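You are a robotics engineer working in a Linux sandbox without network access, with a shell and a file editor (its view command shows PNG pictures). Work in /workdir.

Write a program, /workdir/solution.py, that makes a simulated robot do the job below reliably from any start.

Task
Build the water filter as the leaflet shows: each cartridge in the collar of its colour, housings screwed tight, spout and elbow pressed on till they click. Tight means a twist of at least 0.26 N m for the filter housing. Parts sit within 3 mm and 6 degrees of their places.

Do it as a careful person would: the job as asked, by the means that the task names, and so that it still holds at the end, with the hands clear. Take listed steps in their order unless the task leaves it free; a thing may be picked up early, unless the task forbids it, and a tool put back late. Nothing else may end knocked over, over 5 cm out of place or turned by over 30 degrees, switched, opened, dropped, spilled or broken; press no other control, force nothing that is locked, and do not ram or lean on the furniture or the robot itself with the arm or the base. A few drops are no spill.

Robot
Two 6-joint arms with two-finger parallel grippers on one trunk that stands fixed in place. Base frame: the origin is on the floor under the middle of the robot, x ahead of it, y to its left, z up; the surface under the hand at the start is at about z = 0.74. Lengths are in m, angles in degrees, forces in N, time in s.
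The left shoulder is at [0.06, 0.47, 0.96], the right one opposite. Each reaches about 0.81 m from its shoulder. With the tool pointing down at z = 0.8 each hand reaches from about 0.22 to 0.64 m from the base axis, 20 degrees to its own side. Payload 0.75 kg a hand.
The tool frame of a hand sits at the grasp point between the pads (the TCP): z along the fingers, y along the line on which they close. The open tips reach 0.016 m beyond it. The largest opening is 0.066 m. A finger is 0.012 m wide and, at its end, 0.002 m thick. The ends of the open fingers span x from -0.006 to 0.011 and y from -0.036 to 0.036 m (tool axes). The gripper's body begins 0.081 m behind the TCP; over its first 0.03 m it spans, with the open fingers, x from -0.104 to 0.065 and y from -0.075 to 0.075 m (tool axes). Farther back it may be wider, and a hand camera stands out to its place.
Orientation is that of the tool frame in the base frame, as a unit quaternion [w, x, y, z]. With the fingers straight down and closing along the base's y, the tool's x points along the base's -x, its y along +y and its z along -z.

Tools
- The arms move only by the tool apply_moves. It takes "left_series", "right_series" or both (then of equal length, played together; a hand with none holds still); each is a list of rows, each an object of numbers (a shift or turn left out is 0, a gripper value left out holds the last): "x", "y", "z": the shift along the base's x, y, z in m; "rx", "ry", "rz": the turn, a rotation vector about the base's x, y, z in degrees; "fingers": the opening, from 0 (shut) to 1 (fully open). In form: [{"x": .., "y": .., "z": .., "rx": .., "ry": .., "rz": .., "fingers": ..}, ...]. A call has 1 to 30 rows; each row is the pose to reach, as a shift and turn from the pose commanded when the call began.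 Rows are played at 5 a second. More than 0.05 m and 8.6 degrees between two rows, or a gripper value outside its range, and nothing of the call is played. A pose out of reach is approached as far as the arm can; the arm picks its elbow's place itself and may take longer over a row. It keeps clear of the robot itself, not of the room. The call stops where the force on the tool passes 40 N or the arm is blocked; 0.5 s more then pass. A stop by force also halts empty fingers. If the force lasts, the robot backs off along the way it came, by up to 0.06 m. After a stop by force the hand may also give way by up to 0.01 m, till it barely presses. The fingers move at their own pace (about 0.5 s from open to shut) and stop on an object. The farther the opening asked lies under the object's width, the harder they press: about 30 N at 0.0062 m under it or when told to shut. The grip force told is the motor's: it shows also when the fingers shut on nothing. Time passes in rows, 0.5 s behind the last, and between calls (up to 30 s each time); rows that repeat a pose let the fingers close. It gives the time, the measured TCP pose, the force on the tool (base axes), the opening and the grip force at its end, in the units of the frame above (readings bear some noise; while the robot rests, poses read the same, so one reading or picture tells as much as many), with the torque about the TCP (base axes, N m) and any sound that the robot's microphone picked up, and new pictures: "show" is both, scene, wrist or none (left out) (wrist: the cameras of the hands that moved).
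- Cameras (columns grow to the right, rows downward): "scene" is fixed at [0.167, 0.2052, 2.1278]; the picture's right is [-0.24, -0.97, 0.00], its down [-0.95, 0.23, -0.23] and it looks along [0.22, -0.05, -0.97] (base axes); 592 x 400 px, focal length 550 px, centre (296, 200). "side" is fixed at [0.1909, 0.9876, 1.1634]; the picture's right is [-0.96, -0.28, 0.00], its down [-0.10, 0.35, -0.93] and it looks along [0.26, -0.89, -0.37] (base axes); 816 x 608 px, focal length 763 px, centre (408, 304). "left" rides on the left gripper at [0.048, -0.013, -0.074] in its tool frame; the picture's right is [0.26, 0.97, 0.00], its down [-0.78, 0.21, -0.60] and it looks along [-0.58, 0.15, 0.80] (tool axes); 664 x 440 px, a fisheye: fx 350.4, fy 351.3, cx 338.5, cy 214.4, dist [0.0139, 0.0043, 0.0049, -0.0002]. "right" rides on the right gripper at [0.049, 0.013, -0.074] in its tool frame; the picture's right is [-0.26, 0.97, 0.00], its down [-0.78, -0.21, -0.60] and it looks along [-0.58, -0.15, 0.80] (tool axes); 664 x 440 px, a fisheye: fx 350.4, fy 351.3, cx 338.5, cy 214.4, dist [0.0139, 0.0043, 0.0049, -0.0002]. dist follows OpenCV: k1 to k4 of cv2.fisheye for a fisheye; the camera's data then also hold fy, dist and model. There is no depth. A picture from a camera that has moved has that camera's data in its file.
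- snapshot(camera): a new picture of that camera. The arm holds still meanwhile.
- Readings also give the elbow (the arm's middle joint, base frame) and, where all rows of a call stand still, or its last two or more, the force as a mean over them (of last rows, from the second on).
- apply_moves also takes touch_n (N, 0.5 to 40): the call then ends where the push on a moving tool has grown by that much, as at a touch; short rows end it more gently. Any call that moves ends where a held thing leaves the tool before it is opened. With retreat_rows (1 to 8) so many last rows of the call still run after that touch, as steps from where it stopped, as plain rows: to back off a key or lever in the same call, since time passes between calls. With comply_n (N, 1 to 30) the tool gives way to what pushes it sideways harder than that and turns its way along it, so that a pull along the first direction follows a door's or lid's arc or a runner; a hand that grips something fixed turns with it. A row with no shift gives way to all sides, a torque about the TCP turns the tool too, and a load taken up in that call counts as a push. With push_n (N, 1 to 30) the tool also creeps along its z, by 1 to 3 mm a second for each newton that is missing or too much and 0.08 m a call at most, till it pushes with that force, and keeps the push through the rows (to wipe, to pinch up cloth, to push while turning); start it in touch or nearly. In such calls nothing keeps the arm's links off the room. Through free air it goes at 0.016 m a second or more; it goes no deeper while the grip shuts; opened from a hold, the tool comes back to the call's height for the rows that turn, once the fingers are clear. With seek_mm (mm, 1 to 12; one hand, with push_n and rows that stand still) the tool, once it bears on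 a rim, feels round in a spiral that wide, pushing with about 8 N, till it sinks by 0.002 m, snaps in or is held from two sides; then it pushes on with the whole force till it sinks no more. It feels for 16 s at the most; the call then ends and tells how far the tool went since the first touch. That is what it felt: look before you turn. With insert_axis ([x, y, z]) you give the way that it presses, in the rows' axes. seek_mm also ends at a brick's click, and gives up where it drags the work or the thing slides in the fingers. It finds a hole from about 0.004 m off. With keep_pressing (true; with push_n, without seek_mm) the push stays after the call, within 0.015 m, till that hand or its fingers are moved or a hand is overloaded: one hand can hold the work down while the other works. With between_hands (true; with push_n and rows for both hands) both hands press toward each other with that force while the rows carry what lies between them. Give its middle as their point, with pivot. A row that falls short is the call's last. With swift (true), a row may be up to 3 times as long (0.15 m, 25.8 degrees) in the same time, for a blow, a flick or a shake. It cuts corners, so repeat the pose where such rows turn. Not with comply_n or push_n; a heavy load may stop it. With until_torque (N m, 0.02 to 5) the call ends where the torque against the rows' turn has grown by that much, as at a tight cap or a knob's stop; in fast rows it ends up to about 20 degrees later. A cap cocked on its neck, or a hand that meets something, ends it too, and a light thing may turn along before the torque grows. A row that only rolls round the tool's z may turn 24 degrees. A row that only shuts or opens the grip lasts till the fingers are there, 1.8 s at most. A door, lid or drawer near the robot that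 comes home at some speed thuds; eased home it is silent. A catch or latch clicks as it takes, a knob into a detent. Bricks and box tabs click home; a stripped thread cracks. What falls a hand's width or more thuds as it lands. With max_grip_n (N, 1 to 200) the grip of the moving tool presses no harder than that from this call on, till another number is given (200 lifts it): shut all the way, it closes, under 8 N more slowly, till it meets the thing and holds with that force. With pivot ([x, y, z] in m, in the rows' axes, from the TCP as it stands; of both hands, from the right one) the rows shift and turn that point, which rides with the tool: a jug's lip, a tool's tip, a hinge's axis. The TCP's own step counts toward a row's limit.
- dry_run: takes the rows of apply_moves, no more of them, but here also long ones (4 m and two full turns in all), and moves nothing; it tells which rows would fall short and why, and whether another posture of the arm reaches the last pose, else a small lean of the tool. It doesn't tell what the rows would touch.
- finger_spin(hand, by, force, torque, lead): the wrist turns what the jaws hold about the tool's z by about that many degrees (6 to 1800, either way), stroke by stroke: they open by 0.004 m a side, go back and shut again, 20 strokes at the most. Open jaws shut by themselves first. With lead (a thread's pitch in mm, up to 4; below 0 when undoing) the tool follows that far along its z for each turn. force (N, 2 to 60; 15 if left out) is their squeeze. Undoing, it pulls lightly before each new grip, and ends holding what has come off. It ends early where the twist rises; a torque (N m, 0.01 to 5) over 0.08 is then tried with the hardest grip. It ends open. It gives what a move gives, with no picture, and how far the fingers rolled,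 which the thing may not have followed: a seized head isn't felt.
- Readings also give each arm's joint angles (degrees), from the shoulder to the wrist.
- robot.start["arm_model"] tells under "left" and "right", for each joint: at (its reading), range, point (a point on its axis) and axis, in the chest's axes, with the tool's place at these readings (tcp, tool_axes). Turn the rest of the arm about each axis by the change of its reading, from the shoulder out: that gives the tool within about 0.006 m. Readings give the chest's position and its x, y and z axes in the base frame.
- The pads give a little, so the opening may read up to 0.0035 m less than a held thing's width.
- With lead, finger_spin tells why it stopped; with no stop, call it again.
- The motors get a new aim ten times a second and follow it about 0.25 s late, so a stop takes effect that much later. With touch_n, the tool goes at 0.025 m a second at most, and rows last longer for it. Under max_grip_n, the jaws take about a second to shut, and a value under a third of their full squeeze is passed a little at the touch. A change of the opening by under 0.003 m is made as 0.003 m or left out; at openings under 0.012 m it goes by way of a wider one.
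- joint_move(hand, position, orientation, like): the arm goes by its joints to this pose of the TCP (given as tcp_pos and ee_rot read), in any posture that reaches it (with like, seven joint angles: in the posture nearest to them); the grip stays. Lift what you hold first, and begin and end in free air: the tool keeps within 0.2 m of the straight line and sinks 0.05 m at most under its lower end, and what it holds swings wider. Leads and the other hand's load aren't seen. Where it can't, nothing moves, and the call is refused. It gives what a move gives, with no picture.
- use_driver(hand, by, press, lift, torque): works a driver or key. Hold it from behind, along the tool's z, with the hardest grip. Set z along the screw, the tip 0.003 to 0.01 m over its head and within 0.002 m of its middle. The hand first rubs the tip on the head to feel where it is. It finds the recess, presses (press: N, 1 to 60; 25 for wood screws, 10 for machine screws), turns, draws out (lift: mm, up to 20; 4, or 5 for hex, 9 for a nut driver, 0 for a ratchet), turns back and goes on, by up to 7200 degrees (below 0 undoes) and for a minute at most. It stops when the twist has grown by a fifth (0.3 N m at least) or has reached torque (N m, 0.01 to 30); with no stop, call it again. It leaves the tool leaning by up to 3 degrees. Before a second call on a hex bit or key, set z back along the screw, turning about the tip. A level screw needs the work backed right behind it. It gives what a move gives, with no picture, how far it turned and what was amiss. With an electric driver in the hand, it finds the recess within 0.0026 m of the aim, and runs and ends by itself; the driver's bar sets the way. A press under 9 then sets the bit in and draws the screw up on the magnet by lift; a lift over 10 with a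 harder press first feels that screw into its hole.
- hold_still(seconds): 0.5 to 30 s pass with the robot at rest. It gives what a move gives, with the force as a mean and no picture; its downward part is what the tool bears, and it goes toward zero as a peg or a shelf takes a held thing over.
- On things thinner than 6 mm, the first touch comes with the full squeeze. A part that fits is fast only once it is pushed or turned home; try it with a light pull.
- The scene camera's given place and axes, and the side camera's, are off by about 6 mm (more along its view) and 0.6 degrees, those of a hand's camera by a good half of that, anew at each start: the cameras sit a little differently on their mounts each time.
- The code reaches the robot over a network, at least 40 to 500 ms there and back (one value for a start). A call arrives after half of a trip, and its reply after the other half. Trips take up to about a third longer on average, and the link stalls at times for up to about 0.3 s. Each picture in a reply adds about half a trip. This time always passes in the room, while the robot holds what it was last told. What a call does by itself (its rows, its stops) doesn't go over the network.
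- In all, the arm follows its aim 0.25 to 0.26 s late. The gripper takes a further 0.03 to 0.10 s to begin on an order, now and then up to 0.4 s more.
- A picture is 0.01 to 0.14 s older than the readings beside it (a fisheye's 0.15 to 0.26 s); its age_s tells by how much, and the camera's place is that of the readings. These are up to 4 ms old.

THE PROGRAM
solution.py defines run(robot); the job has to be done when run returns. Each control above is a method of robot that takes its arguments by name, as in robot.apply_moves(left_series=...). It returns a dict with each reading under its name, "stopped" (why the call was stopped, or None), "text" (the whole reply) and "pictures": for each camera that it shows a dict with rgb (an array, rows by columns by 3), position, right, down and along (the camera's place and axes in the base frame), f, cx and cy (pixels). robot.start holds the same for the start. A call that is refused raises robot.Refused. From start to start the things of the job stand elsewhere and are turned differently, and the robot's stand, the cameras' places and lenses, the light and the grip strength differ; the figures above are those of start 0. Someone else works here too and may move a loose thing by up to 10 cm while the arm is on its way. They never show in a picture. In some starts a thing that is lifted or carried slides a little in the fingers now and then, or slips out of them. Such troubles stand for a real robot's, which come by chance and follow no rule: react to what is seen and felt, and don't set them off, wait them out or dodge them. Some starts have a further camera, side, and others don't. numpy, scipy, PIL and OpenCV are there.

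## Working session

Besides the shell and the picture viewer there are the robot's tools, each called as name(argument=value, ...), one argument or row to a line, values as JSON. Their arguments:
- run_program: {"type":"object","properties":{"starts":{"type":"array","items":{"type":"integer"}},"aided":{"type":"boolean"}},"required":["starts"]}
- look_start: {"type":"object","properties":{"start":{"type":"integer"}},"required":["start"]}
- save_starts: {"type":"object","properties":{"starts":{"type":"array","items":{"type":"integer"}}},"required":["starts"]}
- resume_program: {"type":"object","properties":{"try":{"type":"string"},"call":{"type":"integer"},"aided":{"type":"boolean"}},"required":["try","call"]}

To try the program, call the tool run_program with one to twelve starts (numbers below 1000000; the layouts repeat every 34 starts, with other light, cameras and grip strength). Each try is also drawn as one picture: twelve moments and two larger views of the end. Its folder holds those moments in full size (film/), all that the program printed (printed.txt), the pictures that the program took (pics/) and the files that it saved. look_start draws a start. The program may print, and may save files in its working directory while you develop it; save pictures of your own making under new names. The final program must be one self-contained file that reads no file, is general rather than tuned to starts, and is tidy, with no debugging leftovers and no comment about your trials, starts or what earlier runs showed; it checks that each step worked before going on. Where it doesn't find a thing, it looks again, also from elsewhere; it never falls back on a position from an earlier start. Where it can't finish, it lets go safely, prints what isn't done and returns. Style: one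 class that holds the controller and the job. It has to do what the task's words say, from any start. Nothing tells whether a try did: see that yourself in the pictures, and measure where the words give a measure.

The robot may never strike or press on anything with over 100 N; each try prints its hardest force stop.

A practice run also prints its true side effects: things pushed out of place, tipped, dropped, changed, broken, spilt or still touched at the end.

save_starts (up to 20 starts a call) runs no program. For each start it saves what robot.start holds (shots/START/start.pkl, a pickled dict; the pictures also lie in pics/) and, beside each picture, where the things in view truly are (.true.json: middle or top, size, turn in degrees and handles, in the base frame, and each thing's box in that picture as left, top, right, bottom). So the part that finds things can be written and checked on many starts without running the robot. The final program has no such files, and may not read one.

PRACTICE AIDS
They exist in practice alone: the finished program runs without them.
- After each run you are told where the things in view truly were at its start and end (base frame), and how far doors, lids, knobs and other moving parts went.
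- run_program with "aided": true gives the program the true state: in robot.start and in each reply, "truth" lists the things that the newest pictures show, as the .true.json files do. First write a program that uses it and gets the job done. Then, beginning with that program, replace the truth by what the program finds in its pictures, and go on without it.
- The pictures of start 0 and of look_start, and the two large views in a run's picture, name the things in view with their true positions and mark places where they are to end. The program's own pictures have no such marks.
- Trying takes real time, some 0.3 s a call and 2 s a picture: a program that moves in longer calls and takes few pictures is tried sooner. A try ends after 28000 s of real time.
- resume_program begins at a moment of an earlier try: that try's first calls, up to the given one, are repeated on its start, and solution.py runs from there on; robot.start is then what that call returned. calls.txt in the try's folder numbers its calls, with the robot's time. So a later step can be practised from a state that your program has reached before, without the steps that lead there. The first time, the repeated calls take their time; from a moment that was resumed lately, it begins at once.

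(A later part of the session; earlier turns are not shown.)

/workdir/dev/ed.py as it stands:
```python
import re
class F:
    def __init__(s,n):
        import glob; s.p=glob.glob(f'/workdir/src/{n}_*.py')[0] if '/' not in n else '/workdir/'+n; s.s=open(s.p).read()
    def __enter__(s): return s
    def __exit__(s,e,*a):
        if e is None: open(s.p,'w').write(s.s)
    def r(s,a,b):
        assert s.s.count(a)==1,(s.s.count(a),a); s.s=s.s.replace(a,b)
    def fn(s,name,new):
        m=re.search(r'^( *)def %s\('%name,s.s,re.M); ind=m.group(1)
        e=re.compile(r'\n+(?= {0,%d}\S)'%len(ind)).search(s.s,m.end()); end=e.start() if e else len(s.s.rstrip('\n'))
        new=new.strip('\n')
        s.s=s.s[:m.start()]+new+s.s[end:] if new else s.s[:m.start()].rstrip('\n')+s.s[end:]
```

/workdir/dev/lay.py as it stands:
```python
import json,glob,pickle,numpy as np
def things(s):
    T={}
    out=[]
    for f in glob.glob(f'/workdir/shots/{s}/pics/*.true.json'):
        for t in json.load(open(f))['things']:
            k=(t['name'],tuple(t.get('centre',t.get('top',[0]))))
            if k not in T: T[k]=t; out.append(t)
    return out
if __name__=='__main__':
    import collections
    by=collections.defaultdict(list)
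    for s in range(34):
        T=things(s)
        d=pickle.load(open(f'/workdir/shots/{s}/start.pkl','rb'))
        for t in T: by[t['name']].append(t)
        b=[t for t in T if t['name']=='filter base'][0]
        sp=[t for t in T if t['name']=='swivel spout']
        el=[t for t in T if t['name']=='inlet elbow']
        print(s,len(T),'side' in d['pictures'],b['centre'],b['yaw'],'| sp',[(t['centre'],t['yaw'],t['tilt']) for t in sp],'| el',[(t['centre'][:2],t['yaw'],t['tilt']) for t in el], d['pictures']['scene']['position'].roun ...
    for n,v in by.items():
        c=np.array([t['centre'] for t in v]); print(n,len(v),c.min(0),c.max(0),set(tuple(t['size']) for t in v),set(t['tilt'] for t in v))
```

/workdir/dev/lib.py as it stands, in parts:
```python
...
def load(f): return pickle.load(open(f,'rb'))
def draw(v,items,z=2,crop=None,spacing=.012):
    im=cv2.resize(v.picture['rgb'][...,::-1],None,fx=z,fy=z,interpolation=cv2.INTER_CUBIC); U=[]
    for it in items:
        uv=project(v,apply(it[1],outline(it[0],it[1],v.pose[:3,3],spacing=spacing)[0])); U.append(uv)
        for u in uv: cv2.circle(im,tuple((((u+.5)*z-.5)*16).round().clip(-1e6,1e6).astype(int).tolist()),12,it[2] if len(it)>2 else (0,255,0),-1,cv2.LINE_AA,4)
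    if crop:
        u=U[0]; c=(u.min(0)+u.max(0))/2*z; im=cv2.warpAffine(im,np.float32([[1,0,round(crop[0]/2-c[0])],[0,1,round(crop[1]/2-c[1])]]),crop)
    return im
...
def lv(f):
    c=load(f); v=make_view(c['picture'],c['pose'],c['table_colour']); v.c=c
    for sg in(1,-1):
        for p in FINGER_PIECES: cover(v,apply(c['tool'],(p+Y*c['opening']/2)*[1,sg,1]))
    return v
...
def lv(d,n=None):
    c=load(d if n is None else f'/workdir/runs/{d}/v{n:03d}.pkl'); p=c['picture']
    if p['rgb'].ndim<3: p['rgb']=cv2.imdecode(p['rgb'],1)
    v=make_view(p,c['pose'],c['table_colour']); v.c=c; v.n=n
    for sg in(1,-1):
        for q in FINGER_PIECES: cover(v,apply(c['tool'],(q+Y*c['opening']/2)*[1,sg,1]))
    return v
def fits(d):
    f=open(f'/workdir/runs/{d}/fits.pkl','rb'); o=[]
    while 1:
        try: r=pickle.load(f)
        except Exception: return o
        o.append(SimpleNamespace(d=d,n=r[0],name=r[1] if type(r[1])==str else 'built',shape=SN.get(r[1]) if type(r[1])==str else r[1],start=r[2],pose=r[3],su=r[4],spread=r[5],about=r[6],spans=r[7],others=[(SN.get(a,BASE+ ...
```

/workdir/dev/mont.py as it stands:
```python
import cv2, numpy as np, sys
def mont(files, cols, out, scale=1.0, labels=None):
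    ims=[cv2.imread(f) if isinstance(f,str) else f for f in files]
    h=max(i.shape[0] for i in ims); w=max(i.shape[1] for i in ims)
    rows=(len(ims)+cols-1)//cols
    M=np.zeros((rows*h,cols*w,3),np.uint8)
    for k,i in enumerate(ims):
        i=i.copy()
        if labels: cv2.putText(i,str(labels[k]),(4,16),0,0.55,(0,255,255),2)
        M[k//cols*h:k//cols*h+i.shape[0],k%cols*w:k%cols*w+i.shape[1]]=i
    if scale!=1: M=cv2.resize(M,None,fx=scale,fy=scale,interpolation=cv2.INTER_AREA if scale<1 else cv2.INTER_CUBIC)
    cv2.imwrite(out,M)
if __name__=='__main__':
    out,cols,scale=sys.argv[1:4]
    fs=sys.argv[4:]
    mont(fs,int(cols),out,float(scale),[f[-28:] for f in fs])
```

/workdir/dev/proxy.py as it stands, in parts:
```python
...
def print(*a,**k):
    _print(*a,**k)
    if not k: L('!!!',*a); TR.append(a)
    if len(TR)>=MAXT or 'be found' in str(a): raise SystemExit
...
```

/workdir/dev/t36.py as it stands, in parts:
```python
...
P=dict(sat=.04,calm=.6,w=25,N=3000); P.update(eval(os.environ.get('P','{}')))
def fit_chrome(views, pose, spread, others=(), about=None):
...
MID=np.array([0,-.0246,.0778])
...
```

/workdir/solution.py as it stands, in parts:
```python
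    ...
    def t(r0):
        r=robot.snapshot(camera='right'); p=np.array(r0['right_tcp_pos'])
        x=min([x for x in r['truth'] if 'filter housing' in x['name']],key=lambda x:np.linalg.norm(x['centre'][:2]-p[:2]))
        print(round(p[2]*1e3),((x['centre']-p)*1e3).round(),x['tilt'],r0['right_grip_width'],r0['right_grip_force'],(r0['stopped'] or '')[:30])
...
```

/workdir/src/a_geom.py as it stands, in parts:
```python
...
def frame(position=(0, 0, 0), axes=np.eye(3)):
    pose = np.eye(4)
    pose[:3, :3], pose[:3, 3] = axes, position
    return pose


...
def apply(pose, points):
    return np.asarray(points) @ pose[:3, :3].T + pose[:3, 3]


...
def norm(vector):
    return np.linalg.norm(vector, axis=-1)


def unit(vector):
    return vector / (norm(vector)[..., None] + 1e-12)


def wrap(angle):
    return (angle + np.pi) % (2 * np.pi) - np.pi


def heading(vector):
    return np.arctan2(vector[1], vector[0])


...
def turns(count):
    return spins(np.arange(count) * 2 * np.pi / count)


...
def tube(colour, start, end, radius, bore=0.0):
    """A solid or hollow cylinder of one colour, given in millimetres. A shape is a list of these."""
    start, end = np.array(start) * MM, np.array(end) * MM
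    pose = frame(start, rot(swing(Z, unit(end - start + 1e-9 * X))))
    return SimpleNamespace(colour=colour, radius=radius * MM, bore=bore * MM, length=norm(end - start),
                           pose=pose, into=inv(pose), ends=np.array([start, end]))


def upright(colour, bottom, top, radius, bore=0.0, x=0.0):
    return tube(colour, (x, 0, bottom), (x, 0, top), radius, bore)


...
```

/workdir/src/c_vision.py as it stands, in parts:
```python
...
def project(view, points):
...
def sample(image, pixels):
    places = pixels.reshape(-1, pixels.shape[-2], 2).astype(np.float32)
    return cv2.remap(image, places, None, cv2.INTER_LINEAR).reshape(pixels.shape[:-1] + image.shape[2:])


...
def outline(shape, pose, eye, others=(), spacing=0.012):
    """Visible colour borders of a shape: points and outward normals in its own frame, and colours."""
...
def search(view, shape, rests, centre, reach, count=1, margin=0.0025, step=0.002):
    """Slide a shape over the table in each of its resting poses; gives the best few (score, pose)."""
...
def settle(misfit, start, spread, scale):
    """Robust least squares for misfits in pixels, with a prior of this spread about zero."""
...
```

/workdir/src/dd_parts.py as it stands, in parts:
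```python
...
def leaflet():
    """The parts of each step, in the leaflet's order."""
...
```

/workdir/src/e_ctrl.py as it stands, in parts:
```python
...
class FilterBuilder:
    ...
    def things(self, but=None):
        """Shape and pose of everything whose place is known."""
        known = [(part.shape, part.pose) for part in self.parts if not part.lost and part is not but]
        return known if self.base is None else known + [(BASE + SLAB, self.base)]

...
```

View /workdir/dev/a.png

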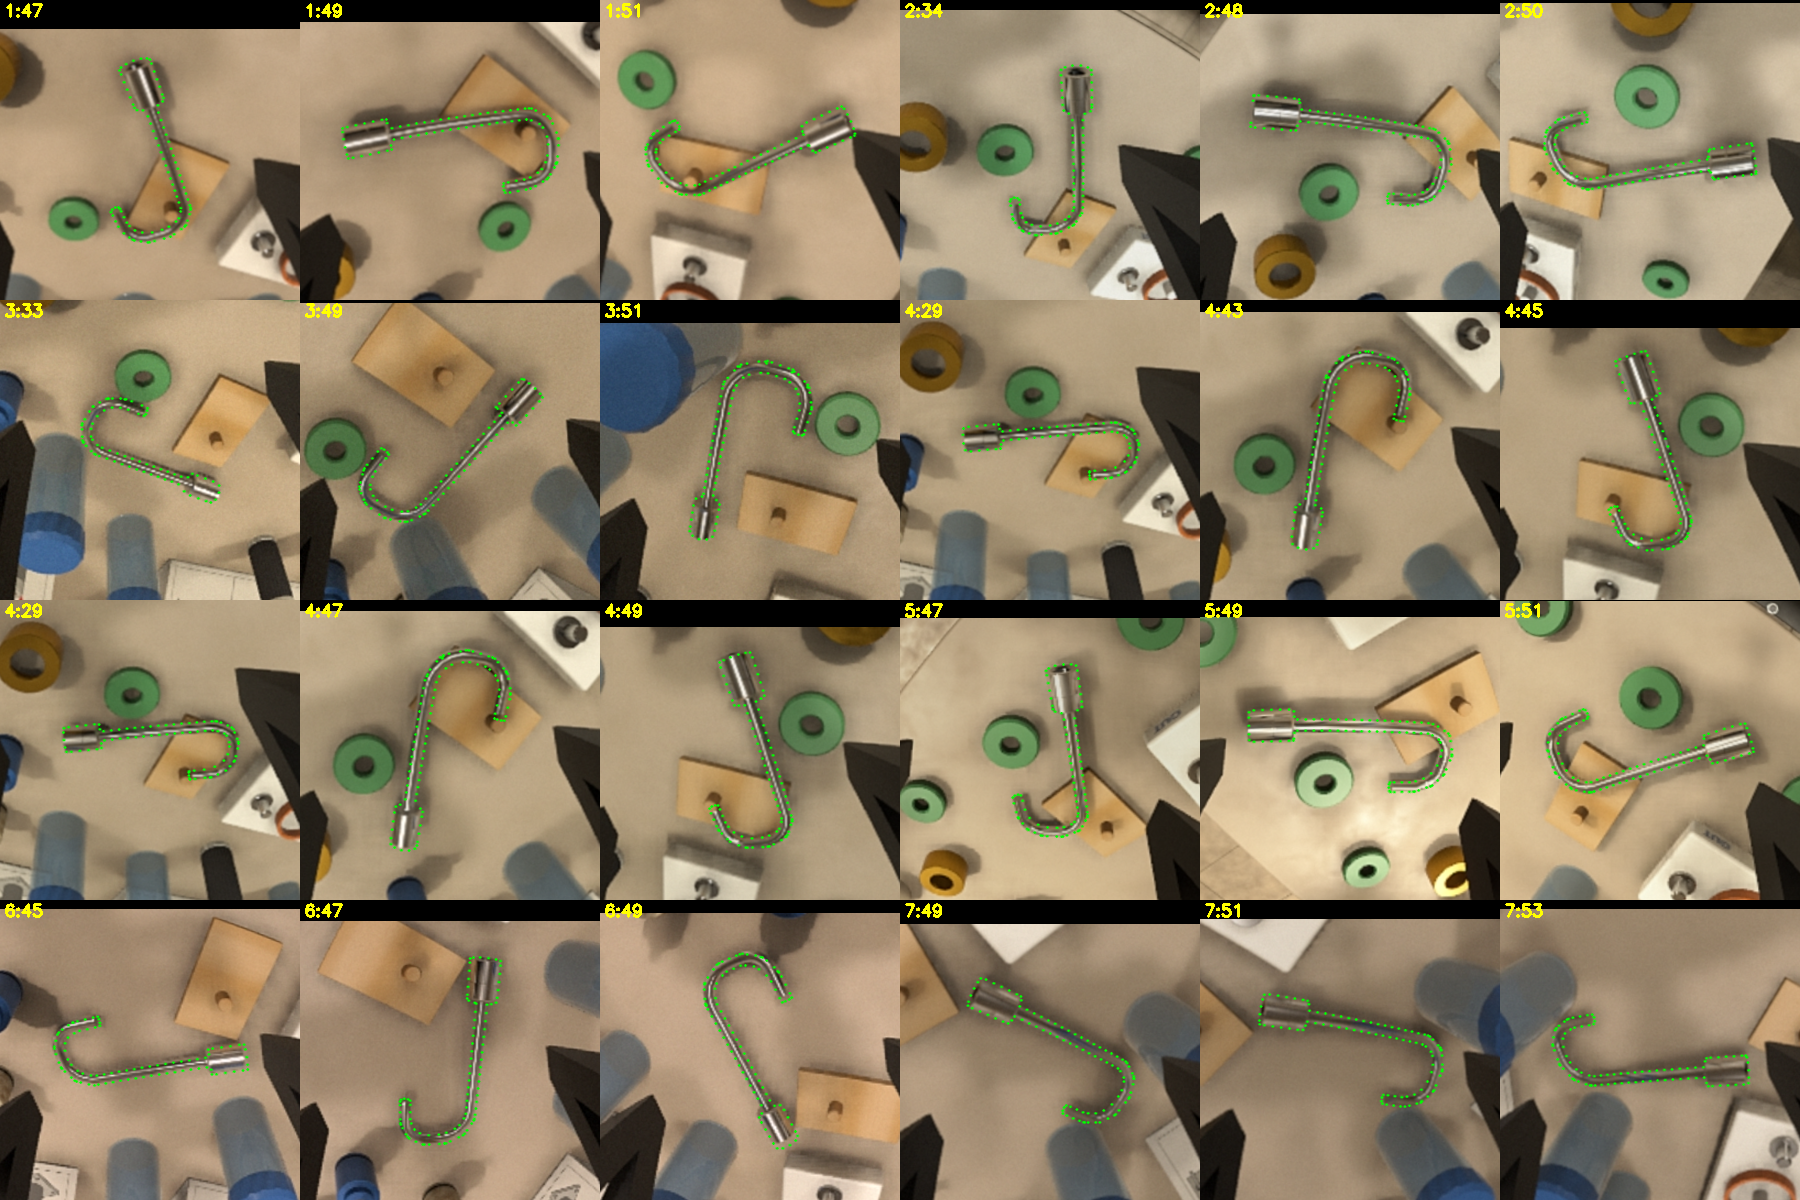

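```bash
cd /workdir; python3 dev/t36.py h; echo; P="dict(w=60)" python3 dev/t36.py h
```

```text
030_start4 62 0.20 tilt 0.4/5 z 3.4 top 0.5 [-1.8   0.2   1.12  0.16 -0.65 -0.39] 0.2s
030_start4 87 0.40 tilt 0.5/1 z -2.3 top -3.1 [ 6.04  0.16 -2.21 -0.17 -0.4  -0.46] 0.1s
030_start4 118 0.38 tilt 0.1/1 z -2.6 top -3.7 [ 5.82  0.31 -0.93 -1.47 -1.49 -0.46] 0.1s
030_start4 164 0.33 tilt 10.5/13 z 0.6 top -0.7 [ 2.75  0.04  1.5   1.23 10.9  -0.41] 0.1s
030_start4 181 0.45 tilt 5.2/5 z -2.6 top -2.6 [ 0.36  0.41 -0.77 -1.36  4.6   0.07] 0.1s
030_start4 190 0.42 tilt 2.5/9 z -2.2 top -3.5 [-0.42  0.57  0.33  1.64  5.06 -0.15] 0.1s
030_start4 224 0.41 tilt 3.4/4 z -0.9 top -1.1 [-0.61  0.53  0.17  1.75  3.86 -0.32] 0.1s
030_start4 248 0.41 tilt 4.6/1 z -2.0 top -1.1 [-0.62  0.47  0.65  0.92  6.38 -0.08] 0.1s
029_start5 62 0.34 tilt 1.1/1 z -1.2 top -1.8 [-2.41  0.07 -2.39 -0.57  0.39  0.26] 0.1s
029_start5 78 0.35 tilt 2.0/0 z -2.9 top -2.3 [-1.28  0.17 -3.45  0.53  3.6   0.24] 0.1s
029_start5 93 0.34 tilt 4.4/3 z -1.4 top -1.7 [-2.83 -0.01 -2.22  1.05  9.91  0.1 ] 0.1s

030_start4 62 0.29 tilt 3.7/5 z -2.4 top -3.4 [ 6.41  0.06 -2.43  4.58  1.   -2.23] 0.2s
030_start4 87 0.41 tilt 0.4/1 z -2.2 top -3.1 [ 6.16  0.22 -2.81 -1.06 -0.28 -0.82] 0.1s
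030_start4 118 0.41 tilt 1.3/1 z -2.3 top -3.3 [ 6.29  0.58 -3.8  -1.35 -0.04 -0.31] 0.1s
030_start4 164 0.40 tilt 12.7/13 z -1.8 top -2.5 [ 5.17  0.06 -2.1  -4.44 13.13 -1.22] 0.1s
030_start4 181 0.46 tilt 0.4/5 z -1.4 top -2.3 [ 0.46  0.78 -2.65 -0.39 -0.65  0.13] 0.1s
030_start4 190 0.44 tilt 2.4/9 z -1.7 top -2.9 [-0.21  0.71 -1.14  1.42  4.96 -0.46] 0.1s
030_start4 224 0.42 tilt 3.8/4 z -0.7 top -0.9 [-0.43  0.67 -0.94  1.73  3.36 -0.36] 0.1s
030_start4 248 0.43 tilt 4.7/1 z -1.7 top -0.9 [-0.37  0.67 -0.93  0.68  6.22 -0.38] 0.1s
029_start5 62 0.34 tilt 1.3/1 z -1.2 top -1.7 [-2.46  0.11 -2.32 -1.83  0.63 -0.1 ] 0.1s
029_start5 78 0.37 tilt 2.3/0 z -3.0 top -2.4 [-1.02  0.32 -4.1   0.27  3.92  0.15] 0.1s
029_start5 93 0.34 tilt 4.5/3 z -1.4 top -1.6 [-2.88  0.05 -2.03  1.09  9.97  0.11] 0.1s
```

View /workdir/dev/a.png

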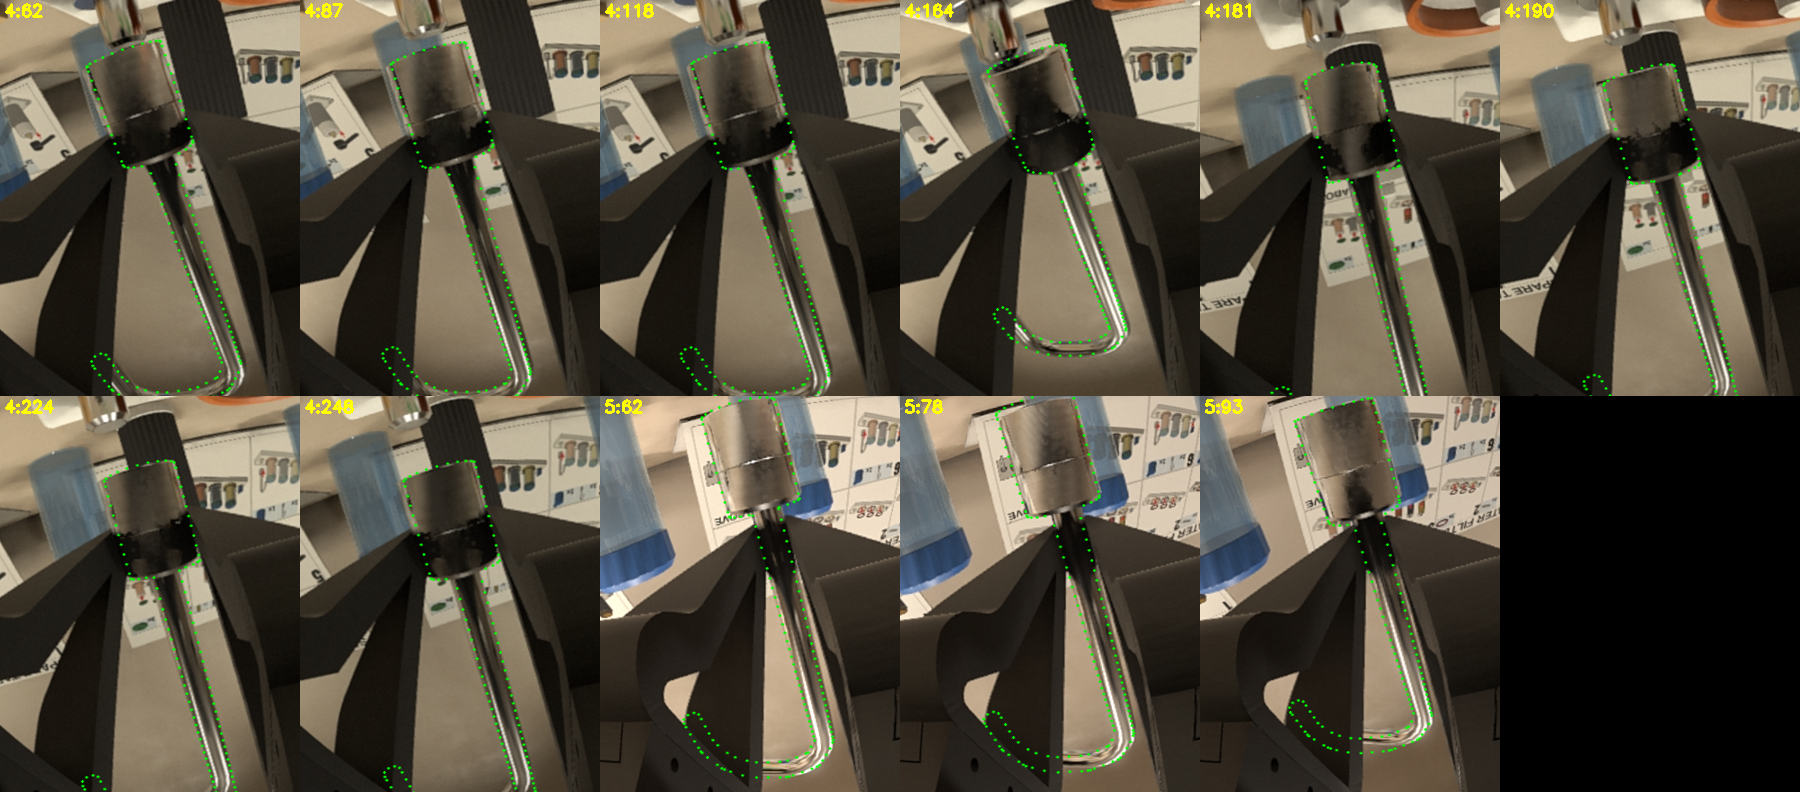

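```bash
cd /workdir; cat > dev/t37.py <<'E'
__name__='x'; exec(open('/workdir/dev/t36.py').read())
print([ (t['size']) for n in (0,1,2) for t in things(n) if t['name'] in('swivel spout','inlet elbow')])
ims=[]
for d,n in (('030_start4',87),('030_start4',224),('029_start5',78)):
    v=lv(d,n); im=v.picture['rgb'][:230,215:390,::-1]; im=np.uint8(255*(im/255)**.7); ims.append(cv2.resize(im,None,fx=3,fy=3,interpolation=cv2.INTER_CUBIC))
mont(ims,3,'/workdir/dev/a.png',1,['']*3)
E
python3 dev/t37.py
```

```text
[[0.023, 0.038, 0.03], [0.023, 0.073, 0.156], [0.023, 0.038, 0.03], [0.023, 0.073, 0.156], [0.023, 0.038, 0.03], [0.023, 0.073, 0.156]]
```

View /workdir/dev/a.png

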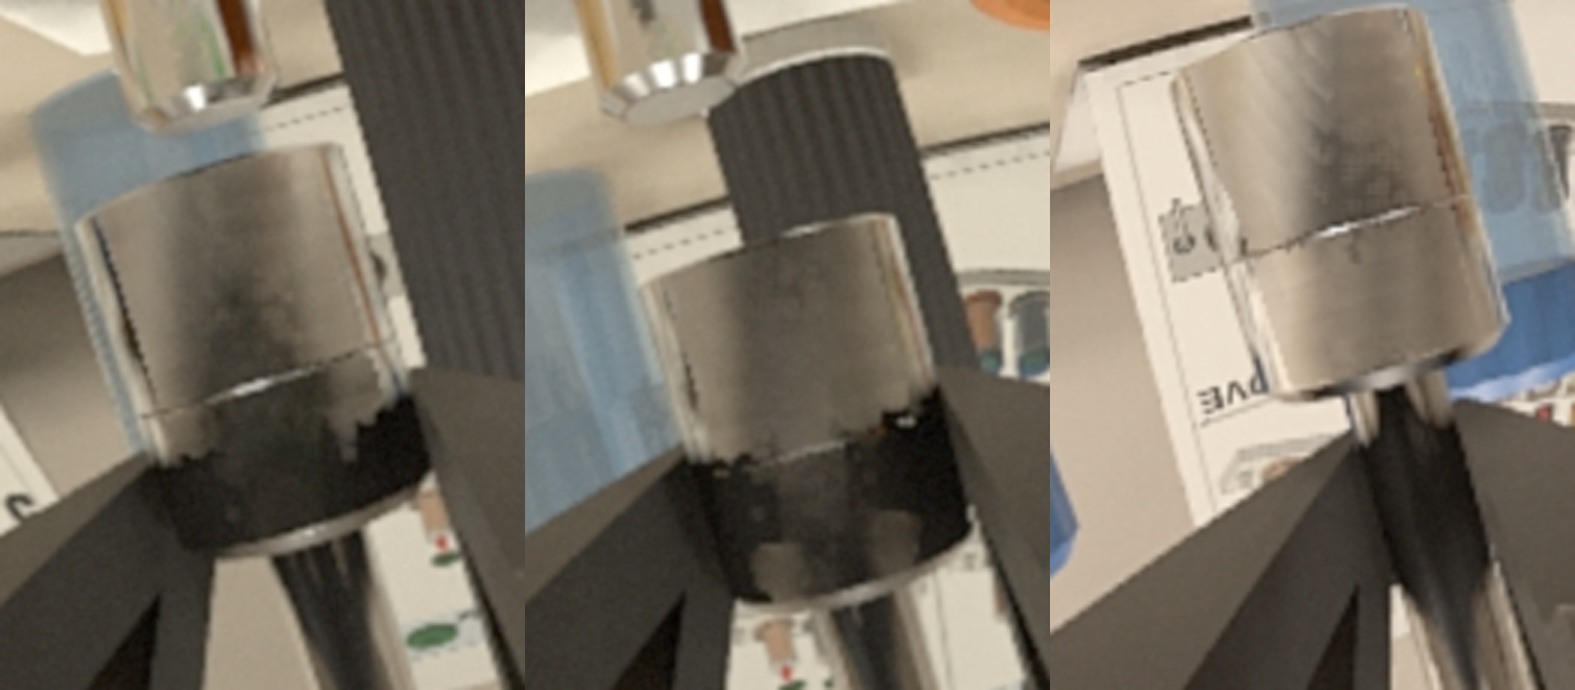

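```bash
cd /workdir; grep -h -A12 "^TAKE spout" runs/029_start5/log.txt runs/030_start4/log.txt | grep -oE "^TOOK w[0-9.]+" | tr '\n' ' '; cat > dev/t38.py <<'E'
__name__='x'; exec(open('/workdir/dev/t36.py').read())
P['w']=80; P['N']=1500
C=[]
for d in ('021_start1','021_start2','021_start3','029_start4','030_start4','029_start5','029_start6','030_start7'):
    F=[f for f in fits(d) if f.name=='spout' and f.spread[0]==9][:3]; V=[lv(d,f.n) for f in F]
    st=[f for f in fits(d) if f.name=='spout' and f.n==F[0].n and f.spread[0]==3]; st=max(st,key=lambda f:f.su).pose
    C.append((V,st,[5,5,4,7,7,3],frame(apply(st,MID))))
for d,ns in (('030_start4',(87,118,164,181,190,224,248)),('029_start5',(62,78,93))):
    for n in ns:
        f=[f for f in fits(d) if f.name=='spout' and f.n==n][0]; v=lv(d,n)
        n0=181 if n>=181 else 62; c0=load(f'/workdir/runs/{d}/v{n0:03d}.pkl'); C.append(([v],v.c['tool']@inv(c0['hold']),[4,.7,3,4,9,1.5],f.about))
def ev(rs=11.4,r=4,nose=57,top=151.5,end=110,k=(132,7,145,22,40,150,50.5,143,130),show=0):
    N=[(0,0,30),(0,0,k[0]),(0,-k[1],k[2]),(0,-k[3],top),(0,-k[4],k[5]),(0,-k[6],k[7]),(0,-nose,k[8]),(0,-nose,end)]
    SPOUT[:]=[upright('chrome',0,30,rs)]+[tube('chrome',a,b,r) for a,b in zip(N,N[1:])]
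    R=[fit_chrome(V,st,sp,(),ab) for V,st,sp,ab in C]; s=np.array([x[1] for x in R])
    T=[[t for t in c[0][-1].c['truth'] if t['name']=='swivel spout'][0] for c in C]
    e=np.array([np.arccos(x[0][2,2])/DEG-t['tilt'] for x,t in zip(R,T)]); z=np.array([(apply(x[0],MID)[2]-t['centre'][2])/MM for x,t in zip(R,T)])
    return '%.3f %.3f'%(s[:8].mean(),s[8:].mean()),e.round().astype(int),z.round().astype(int)
if len(sys.argv)<2:
  for kw in [dict(rs=10.8,nose=56),dict(nose=56),{},dict(r=4.5),dict(r=3.6),dict(r=4.2),dict(nose=58),dict(end=107),dict(end=113),dict(top=150.5),dict(k=(132,7,145,22,40,149,51.5,142,130))]: print(kw,*ev(**kw),flush=True)
E
python3 dev/t38.py
```

```text
TOOK w21.8 TOOK w8.3 TOOK w8.3 TOOK w8.3 {'rs': 10.8, 'nose': 56} 0.351 0.409 [ 0  1  0  0  3  0 -1 -1  0  0  0 -4 -7  0  4  1  2  1] [ 2  2 -2 -2  0  1 -1  0 -2 -2 -1 -1 -2 -1 -2 -1 -3 -1]
{'nose': 56} 0.342 0.407 [ 0  1 -1  0  2  0  2 -1  0 -1 -1 -3 -8  2  8  0  2 -1] [ 1  1 -2 -2 -2  1  3  0 -2 -2 -2 -2 -2 -1 -2 -1 -3 -2]
{} 0.338 0.409 [ 0  1 -1  0  2 -1 -1 -1  0  2 -1 -3 -8  2  8  0  2 -1] [ 1  1 -3 -3 -2  0 -2  0 -2 -2 -2 -2 -2 -1 -2 -1 -3 -2]
{'r': 4.5} 0.331 0.427 [ 2  2  0  0  2  0  0 -1  0  1 -1 -3 -3 -3  1  0  1  0] [ 1  2 -2 -3 -2  0 -1  0 -2 -2 -1 -1 -2 -1 -2 -1 -2 -1]
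{'r': 3.6} 0.347 0.394 [ 0  1 -1 -2  2 -1 -1 -1  0  0 -1 -4 -7  2  7  0  2 -1] [ 1  2 -1 -2 -1  1 -2  1 -2 -2 -1 -1 -2 -1 -1 -1 -3 -1]
{'r': 4.2} 0.337 0.421 [ 1  1  0  0  2  0  0 -1  0  1 -1 -4 -7  0  6  0  2  1] [ 2  2 -3 -2 -1  1 -1  0 -2 -2 -2 -1 -2 -1 -2 -1 -3 -2]
{'nose': 58} 0.334 0.409 [ 0  1  0  0  1  0 -1 -1  0  1 -1 -3 -8  2  8  0  2 -1] [ 1  2  0 -3 -3  2 -1  0 -2 -2 -1 -2 -2 -1 -2 -1 -3 -2]
{'end': 107} 0.330 0.409 [ 0  1 -1  0  2  0  3 -2  0  1 -1 -3 -8  2  8  0  2 -1] [ 1  2 -3 -3 -2  1  3  0 -2 -2 -1 -2 -2 -1 -2 -1 -3 -2]
{'end': 113} 0.342 0.409 [ 0  1 -1 -1  3 -1 -1 -2  0  2 -1 -3 -8  2  8  0  2 -1] [ 1  2 -3 -2 -1  0 -3  0 -2 -2 -2 -2 -2 -1 -2 -1 -3 -2]
{'top': 150.5} 0.339 0.409 [ 0  0  0  0  2 -1  0 -1  0  1 -1 -3 -8  2  8  0  2  1] [ 1  1 -2 -2 -2  1  0  0 -2 -2 -1 -2 -2 -1 -2 -1 -3 -1]
{'k': (132, 7, 145, 22, 40, 149, 51.5, 142, 130)} 0.336 0.409 [ 0  1  0  0  2  0 -1 -1  0  2 -1 -3 -8  2  8  0  2  0] [ 1  2 -1 -2 -1  2  0  1 -2 -2 -2 -2 -2 -1 -2 -1 -3 -1]
```

```bash
cd /workdir; cat > dev/t39.py <<'E'
import sys; sys.argv.append('x'); exec(open('/workdir/dev/t38.py').read())
def ev2(x):
    N=[(0,0,30),(0,0,x[0]),(0,-x[1],x[2]),(0,-x[3],x[4]),(0,-x[5],x[6]),(0,-x[7],x[8]),(0,-x[9],x[10]),(0,-x[11],x[12])]
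    SPOUT[:]=[upright('chrome',0,x[13],11.3)]+[tube('chrome',a,b,4.45) for a,b in zip(N,N[1:])]
    return [fit_chrome(V,st,sp,(),ab) for V,st,sp,ab in C]
x=np.array([132,7,145,22,151.5,40,150,50.5,143,56,130,56,110,30.]); R=ev2(x)
C=[(c[0],r[0],np.array(c[2])/2,c[3]) for c,r in zip(C,R)]; P['N']=600; P['w']=150
f=lambda x:np.mean([r[1] for r in ev2(x)]); best=f(x); print(best)
for st in (1.5,1,1,.5):
    for i in range(14):
        for s in (1,-1):
            y=x.copy(); y[i]+=s*st; v=f(y)
            if v>best+.0003: best,x=v,y; break
    print(st,best,x,flush=True)
E
timeout 560 python3 dev/t39.py
```

```text
0.38770350272369203
1.5 0.39527133241983436 [133.5   7.  145.   20.5 151.5  40.  150.   50.5 144.5  56.  130.   56.  111.5  28.5]
1 0.39645146359053574 [132.5   7.  145.   20.5 151.5  40.  150.   50.5 143.5  56.  130.   56.  111.5  28.5]
1 0.39645146359053574 [132.5   7.  145.   20.5 151.5  40.  150.   50.5 143.5  56.  130.   56.  111.5  28.5]
0.5 0.39645146359053574 [132.5   7.  145.   20.5 151.5  40.  150.   50.5 143.5  56.  130.   56.  111.5  28.5]
```

```bash
cd /workdir; cp -r src old/src_$(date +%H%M); cat > dev/e3.py <<'E'
from ed import F
with F('b') as f:
    f.r('''NECK = [(0, 0, 30), (0, 0, 132), (0, -7, 145), (0, -22, 151.5), (0, -40, 150), (0, -50.5, 143), (0, -56, 130),
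        (0, -56, 110)]
SPOUT = [upright("chrome", 0, 30, 10.8)] + [tube("chrome", a, b, 4) for a, b in zip(NECK, NECK[1:])]''',
'''NECK = [(0, 0, 29), (0, 0, 132.5), (0, -7, 145), (0, -20.5, 151.5), (0, -40, 150), (0, -50.5, 143.5), (0, -56, 130),
        (0, -56, 111)]
SPOUT = [upright("chrome", 0, 29, 11.3)] + [tube("chrome", a, b, 4.45) for a, b in zip(NECK, NECK[1:])]''')
with F('c') as f:
    f.r('''def find_edges(view, points, normals, colours, span):
    """Look across each border for its edge: its pixel, its normal, whether in sight and whether found."""
    pixels = project(view, points)
    along = unit(project(view, points + 1e-4 * np.cross(normals, unit(points - view.pose[:3, 3]))) - pixels)
    across = along[:, ::-1] * [-1, 1]
    across *= np.sign(((project(view, points + 1e-4 * normals) - pixels) * across).sum(1))[:, None]
''','''def in_picture(view, points, normals):
    """Pixels of some border points, and the directions along the border and outward across it."""
    pixels = project(view, points)
    along = unit(project(view, points + 1e-4 * np.cross(normals, unit(points - view.pose[:3, 3]))) - pixels)
    across = along[:, ::-1] * [-1, 1]
    return pixels, along, across * np.sign(((project(view, points + 1e-4 * normals) - pixels) * across).sum(1))[:, None]


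def find_edges(view, points, normals, colours, span):
    """Look across each border for its edge: its pixel, its normal, whether in sight and whether found."""
    pixels, along, across = in_picture(view, points, normals)
''')
    f.fn('fit','''
def fit(views, shape, pose, spread, others=(), about=None, spans=(10, 5, 2.5)):
    """Fit a shape's borders to the edges in some views; gives the pose and the share of border that agrees.

    The spread tells how far the pose may be off, in the frame "about": three lengths in millimetres and
    three angles in degrees.
    """
    about = frame(pose[:3, 3]) if about is None else about
    spread, state = np.multiply(spread, UNITS) + 1e-7, np.zeros(6)

    def changed(change):
        return about @ frame(change[:3], rot(change[3:])) @ inv(about) @ pose

    def misfit(change):
        return np.concatenate([((project(view, apply(changed(change), points)) - pixels) * across).sum(1)
                               for view, points, pixels, across in marks])

    if shape is SPOUT:
        for share, blurs in ((1, (6, 6, 4, 4, 3, 2, 2, 1, 1, 0)), (0.3, (3, 2, 2, 1, 1, 0.5, 0, 0))):
            state, support = breed(*chrome_edges(views, changed, state, others), state, spread, share, blurs)
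        return changed(state), support
    for span in spans:
        marks, in_sight, now = [], 0, changed(state)
        for view in views:
            points, normals, colours = outline(shape, now, view.pose[:3, 3], others)
            if len(points):
                normals = normals @ now[:3, :3].T
                pixels, across, seen, good = find_edges(view, apply(now, points), normals, colours, span)
                marks.append((view, points[good], pixels[good], across[good]))
                in_sight += seen.sum()
        if sum(len(mark[1]) for mark in marks) < 8:
            return pose, 0.0
        state = settle(misfit, state, spread, span / 4)
    away = np.concatenate([norm(apply(pose, points) - view.pose[:3, 3]) for view, points, _, _ in marks])
    return changed(state), (abs(misfit(state)) < np.hypot(1.2, 0.2 / away)).sum() / max(in_sight, 25)


def chrome_edges(views, changed, state, others):
    """For each point of the spout's outline: how much the picture looks like an outer edge at each half pixel
    across it, how far the point moves as the pose changes, and how much it counts."""
    steps, pose = np.arange(-50, 50.1, 0.5), changed(state)
    rows = [(np.zeros((1, len(steps))), np.zeros((1, 6)), [0.01])]
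    for view in views:
        points, normals, _ = outline(SPOUT, pose, view.pose[:3, 3], others, 0.02)
        if len(points):
            pixels, along, across = in_picture(view, apply(pose, points), normals @ pose[:3, :3].T)
            lines = pixels[:, None] + steps[:, None] * across[:, None]
            slope = norm(np.gradient(sum(sample(view.log, lines + k * along[:, None]) for k in (-2, 0, 2)), axis=1))
            edge, seen = slope / (slope + 0.1), sample(view.open, lines) > 0.99
            outer = 2 * edge - 1.2 * np.max([np.roll(edge, -k, 1) for k in (6, 8, 10)], 0)
            moves = [((project(view, apply(changed(state + step), points)) - pixels) * across).sum(1) * 1e5
                     for step in np.eye(6) * 1e-5]
            counts = seen[:, 80:120].any(1)
            riser = (abs(points[:, 2] - 0.08) < 0.048) & (points[:, 1] > -0.02)
            rows.append((np.where(seen, outer, 0.3), np.transpose(moves),
                         counts / (1 + riser) / np.sqrt(max(counts.sum(), 30))))
    return map(np.concatenate, zip(*rows))


def breed(edges, moves, weights, state, spread, share, blurs):
    """Try many changes of pose and cross the best ones, since streaks on chrome would mislead a local fit."""
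    random, count = np.random.default_rng(0), 3000
    trials = state + share * spread * random.normal(size=(count, 6))
    for blur in blurs:
        table = np.mean([maximum_filter(edges, (1, int(k * blur) * 2 + 1)) for k in (0.5, 1, 2)], 0)
        scores = table[np.arange(len(table)), (100.5 + 2 * (trials - state) @ moves.T).clip(0, 200).astype(int)]
        order = np.argsort(((trials / spread) ** 2).sum(1) - 500 * scores @ weights)
        best = trials[order[:count // 10]]
        first, second, third = best[random.integers(len(best), size=(3, count))]
        trials = np.vstack([best, first + (second - third) * random.uniform(0, 0.7, (count, 1))
                            + 0.02 * spread * random.normal(size=(count, 6))])
    return best[0], np.average(scores[order[0]], weights=weights)
''')
E
cd dev; python3 e3.py; cd ..; cat > dev/t40.py <<'E'
exec(open('/workdir/dev/lib.py').read())
MID=np.array([0,-.0246,.0778]); ims=[];lab=[]
for d,ns in (('022_start1',(414,444)),('022_start2',(572,588,612)),('022_start3',(462,)),('029_start4',(103,108)),('029_start5',(101,106,117,134,156,200)),('030_start4',(261,272,289,308))):
    for n in ns:
        f=[f for f in fits(d) if f.name=='spout' and f.n==n][0]; v=lv(d,n); c=v.c; seat=c['base']@frame([STUB,0,.03])
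        t0=time.time(); (sc,st),=search(v,SPOUT,turns(120),seat[:3,3],MM/2,1,.008,MM); t1=time.time()
        p,su=fit([v],SPOUT,st,[1,1,1.5,3,3,10],f.others,frame(seat[:3,3]))
        R=[fit([v],SPOUT,seat@s,[1,1,1.5,3,3,15],f.others,frame(seat[:3,3])) for s in turns(8)]; p2,su2=max(R,key=lambda r:r[1])
        T=[t for t in c['truth'] if t['name']=='swivel spout']; by=heading(c['base'][:3,0])
        y=lambda p:wrap(heading(p[:3,0])-by)/DEG
        print(d,n,'search %.2f %.0f fit %.2f yaw %.1f tilt %.1f | all %.2f %.1f'%(sc,y(st),su,y(p),np.arccos(p[2,2])/DEG,su2,y(p2)),[(round(wrap(t['yaw']*DEG-by)/DEG),t['tilt'],t['foot_top_z'][0]) for t in T],'%.1f %.1f'%(t1-t0,time.time()-t1))
        ims.append(draw(v,[(SPOUT,p2)],.7,(300,300),.02)); lab.append(f'{d[9:]}:{v.n}')
mont(ims,6,'/workdir/dev/a.png',1,lab)
E
python3 dev/t40.py
```

```text
022_start1 414 search 0.00 88 fit 0.00 yaw 87.9 tilt 0.0 | all 0.00 -0.0 [(-107, 88, 0.752)] 0.7 0.8
022_start1 444 search 0.40 -32 fit 0.81 yaw -37.6 tilt 4.2 | all 0.93 -47.8 [(-150, 2, 0.802)] 0.7 1.2
022_start2 572 search 0.28 -130 fit 0.74 yaw -127.9 tilt 3.2 | all 0.93 168.6 [(91, 0, 0.801)] 0.6 1.4
022_start2 588 search 0.23 -136 fit 0.77 yaw -139.9 tilt 0.9 | all 0.93 168.4 [(93, 1, 0.8)] 0.6 1.4
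022_start2 612 search 0.23 35 fit 0.67 yaw -0.7 tilt 2.1 | all 0.83 166.7 [(95, 1, 0.799)] 0.6 1.3
022_start3 462 search 0.37 -156 fit 0.88 yaw -156.4 tilt 10.0 | all 0.84 -166.2 [(116, 5, 0.808)] 0.6 1.0
029_start4 103 search 0.20 -6 fit 0.50 yaw 4.0 tilt 4.7 | all 0.56 -85.8 [(-89, 93, 0.733)] 0.6 0.7
029_start4 108 search 0.24 -15 fit 0.51 yaw -8.7 tilt 0.9 | all 0.49 -9.4 [(-89, 93, 0.733)] 0.6 0.7
029_start5 101 search 0.35 112 fit 0.94 yaw 111.3 tilt 3.9 | all 0.96 112.9 [(118, 3, 0.768)] 0.6 0.8
029_start5 106 search 0.33 124 fit 0.79 yaw 127.5 tilt 2.2 | all 1.05 -2.9 [(118, 3, 0.768)] 0.6 0.7
029_start5 117 search 0.51 55 fit 1.14 yaw 60.2 tilt 0.4 | all 1.19 -114.4 [(60, 3, 0.768)] 0.6 0.8
029_start5 134 search 0.33 35 fit 0.89 yaw 41.8 tilt 1.4 | all 0.93 41.7 [(41, 3, 0.768)] 0.6 0.7
029_start5 156 search 0.32 31 fit 0.92 yaw 31.8 tilt 0.8 | all 0.91 30.8 [(27, 4, 0.768)] 0.6 0.6
029_start5 200 search 0.57 5 fit 1.24 yaw 0.5 tilt 0.2 | all 1.25 0.4 [(1, 0, 0.77)] 0.6 0.5
030_start4 261 search 0.38 98 fit 0.88 yaw 103.2 tilt 2.9 | all 0.86 101.7 [(92, 4, 0.768)] 0.6 0.7
030_start4 272 search 0.29 5 fit 0.79 yaw 8.8 tilt 3.9 | all 0.80 10.3 [(13, 3, 0.768)] 0.6 0.7
030_start4 289 search 0.31 141 fit 0.72 yaw 157.0 tilt 3.5 | all 0.86 9.7 [(10, 0, 0.77)] 0.6 0.7
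030_start4 308 search 0.34 48 fit 0.72 yaw 48.0 tilt 11.2 | all 0.82 5.1 [(4, 0, 0.77)] 0.6 0.7
```

View /workdir/dev/a.png

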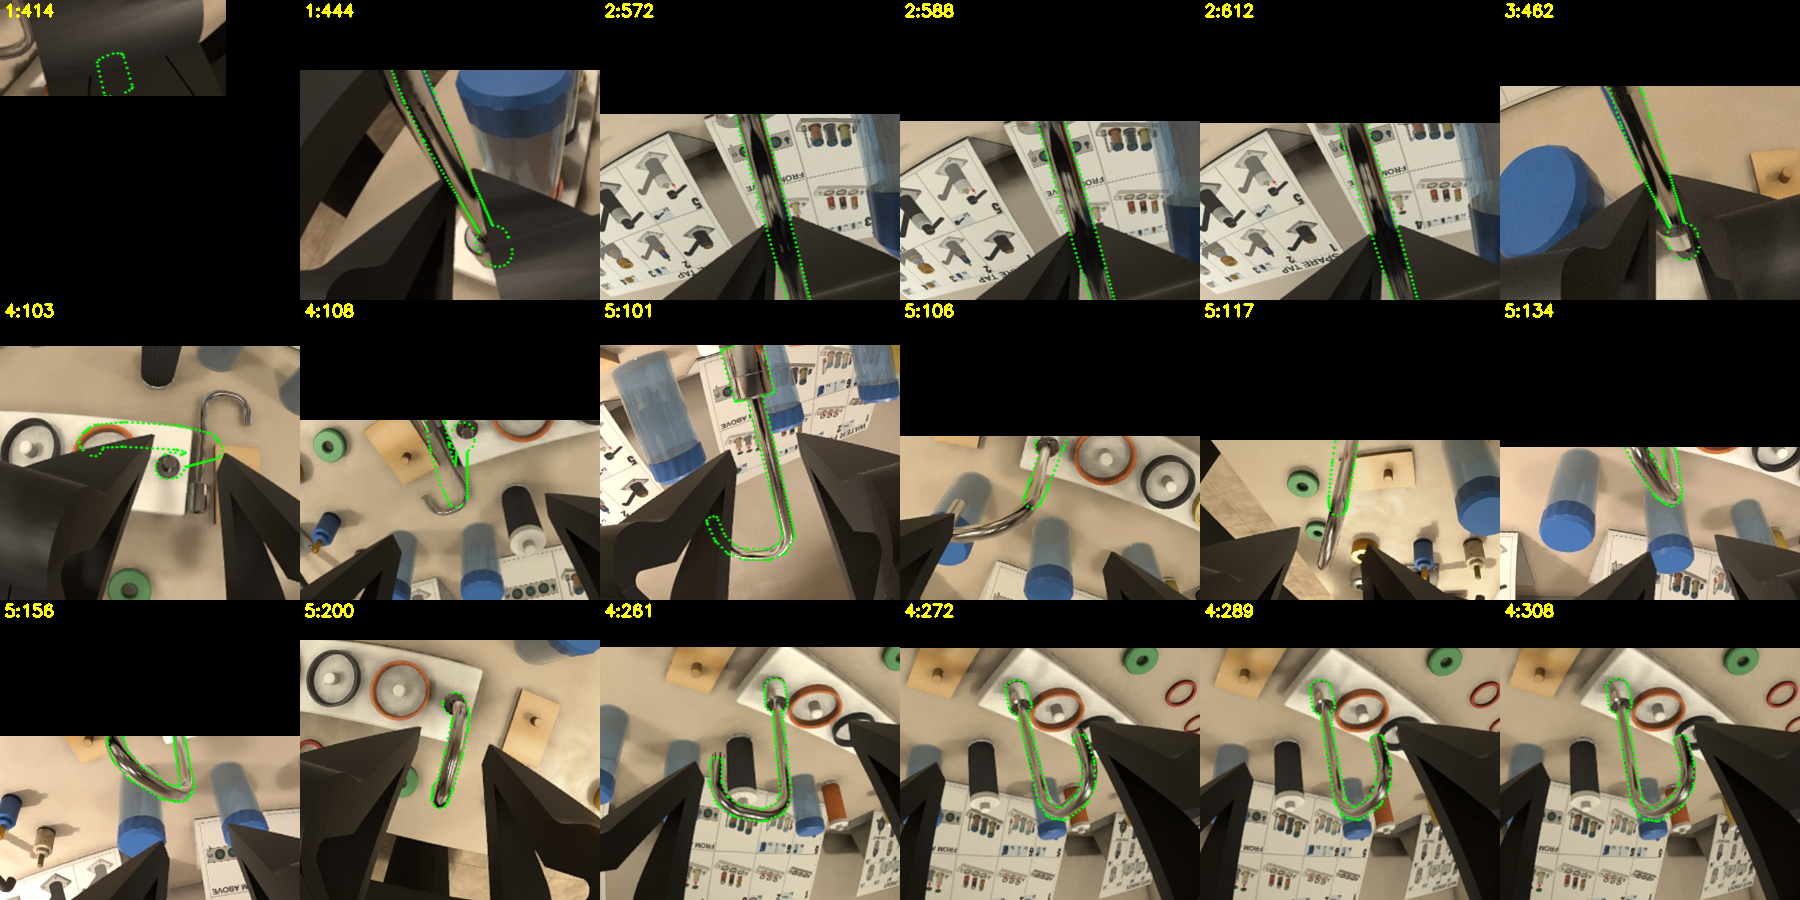

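```bash
cd /workdir; cat > dev/t41.py <<'E'
exec(open('/workdir/dev/lib.py').read())
part=leaflet()[4][0]
for d in ('021_start1','021_start2','021_start3','030_start4','029_start5','029_start6','030_start7','022_start1','022_start2','022_start3'):
    F=[f for f in fits(d) if f.name=='spout' and f.spread[0]==3]; o=[]
    for f in F:
        v=lv(d,f.n); p,su=fit([v],SPOUT,f.start,[4,4,3,3,3,3],f.others,f.about)
        t=[t for t in v.c['truth'] if t['name']=='swivel spout']; e=norm(apply(p,part.middle)-t[0]['centre'])/MM if t else 999
        o.append('%d:%.2f(%.0f)'%(f.n,su,e))
    if d[:3]!='022':
        v=lv(d,F[0].n); o.append('false:')
        for sc,st in search(v,SPOUT,part.rests[::3],BENCH,np.array([.15,.25]),4,.008):
            p,su=fit([v],SPOUT,st,[4,4,3,3,3,3],(),frame(apply(st,part.middle))); e=norm(apply(p,part.middle)-t[0]['centre'])/MM
            o.append('%.2f/%.2f(%.0f)'%(sc,su,e))
    print(d,*o,flush=True)
E
python3 dev/t41.py
```

```text
021_start1 47:0.78(27) false: 0.44/0.56(193) 0.40/0.81(169) 0.35/0.63(342) 0.35/0.88(206)
021_start2 34:0.81(4) false: 0.44/0.59(168) 0.42/0.71(228) 0.40/0.48(105) 0.38/0.61(359)
021_start3 33:0.69(12) false: 0.54/0.69(9) 0.42/0.64(264) 0.40/0.64(234) 0.39/0.82(252)
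030_start4 29:0.80(16) 51:0.88(2) 175:0.77(1) false: 0.51/0.78(79) 0.43/0.52(28) 0.41/0.67(221) 0.41/0.81(349)
029_start5 47:0.96(4) 56:0.81(2) false: 0.51/0.97(4) 0.49/0.46(157) 0.40/0.89(249) 0.38/0.54(142)
029_start6 45:0.75(7) false: 0.43/0.43(197) 0.42/0.46(103) 0.40/0.45(54) 0.36/0.44(267)
030_start7 10:0.60(13) 47:0.47(211) 47:0.39(207) 49:0.66(5) false: 0.36/0.89(276) 0.36/0.65(6) 0.36/0.54(234) 0.36/0.54(183)
022_start1 47:0.78(25) 408:0.81(6) 421:0.92(4) 421:0.73(12) 423:0.69(9) 430:0.90(6)
022_start2 34:0.82(11) 566:0.78(10)
022_start3 33:0.73(8) 207:0.70(7) 455:0.95(5)
```

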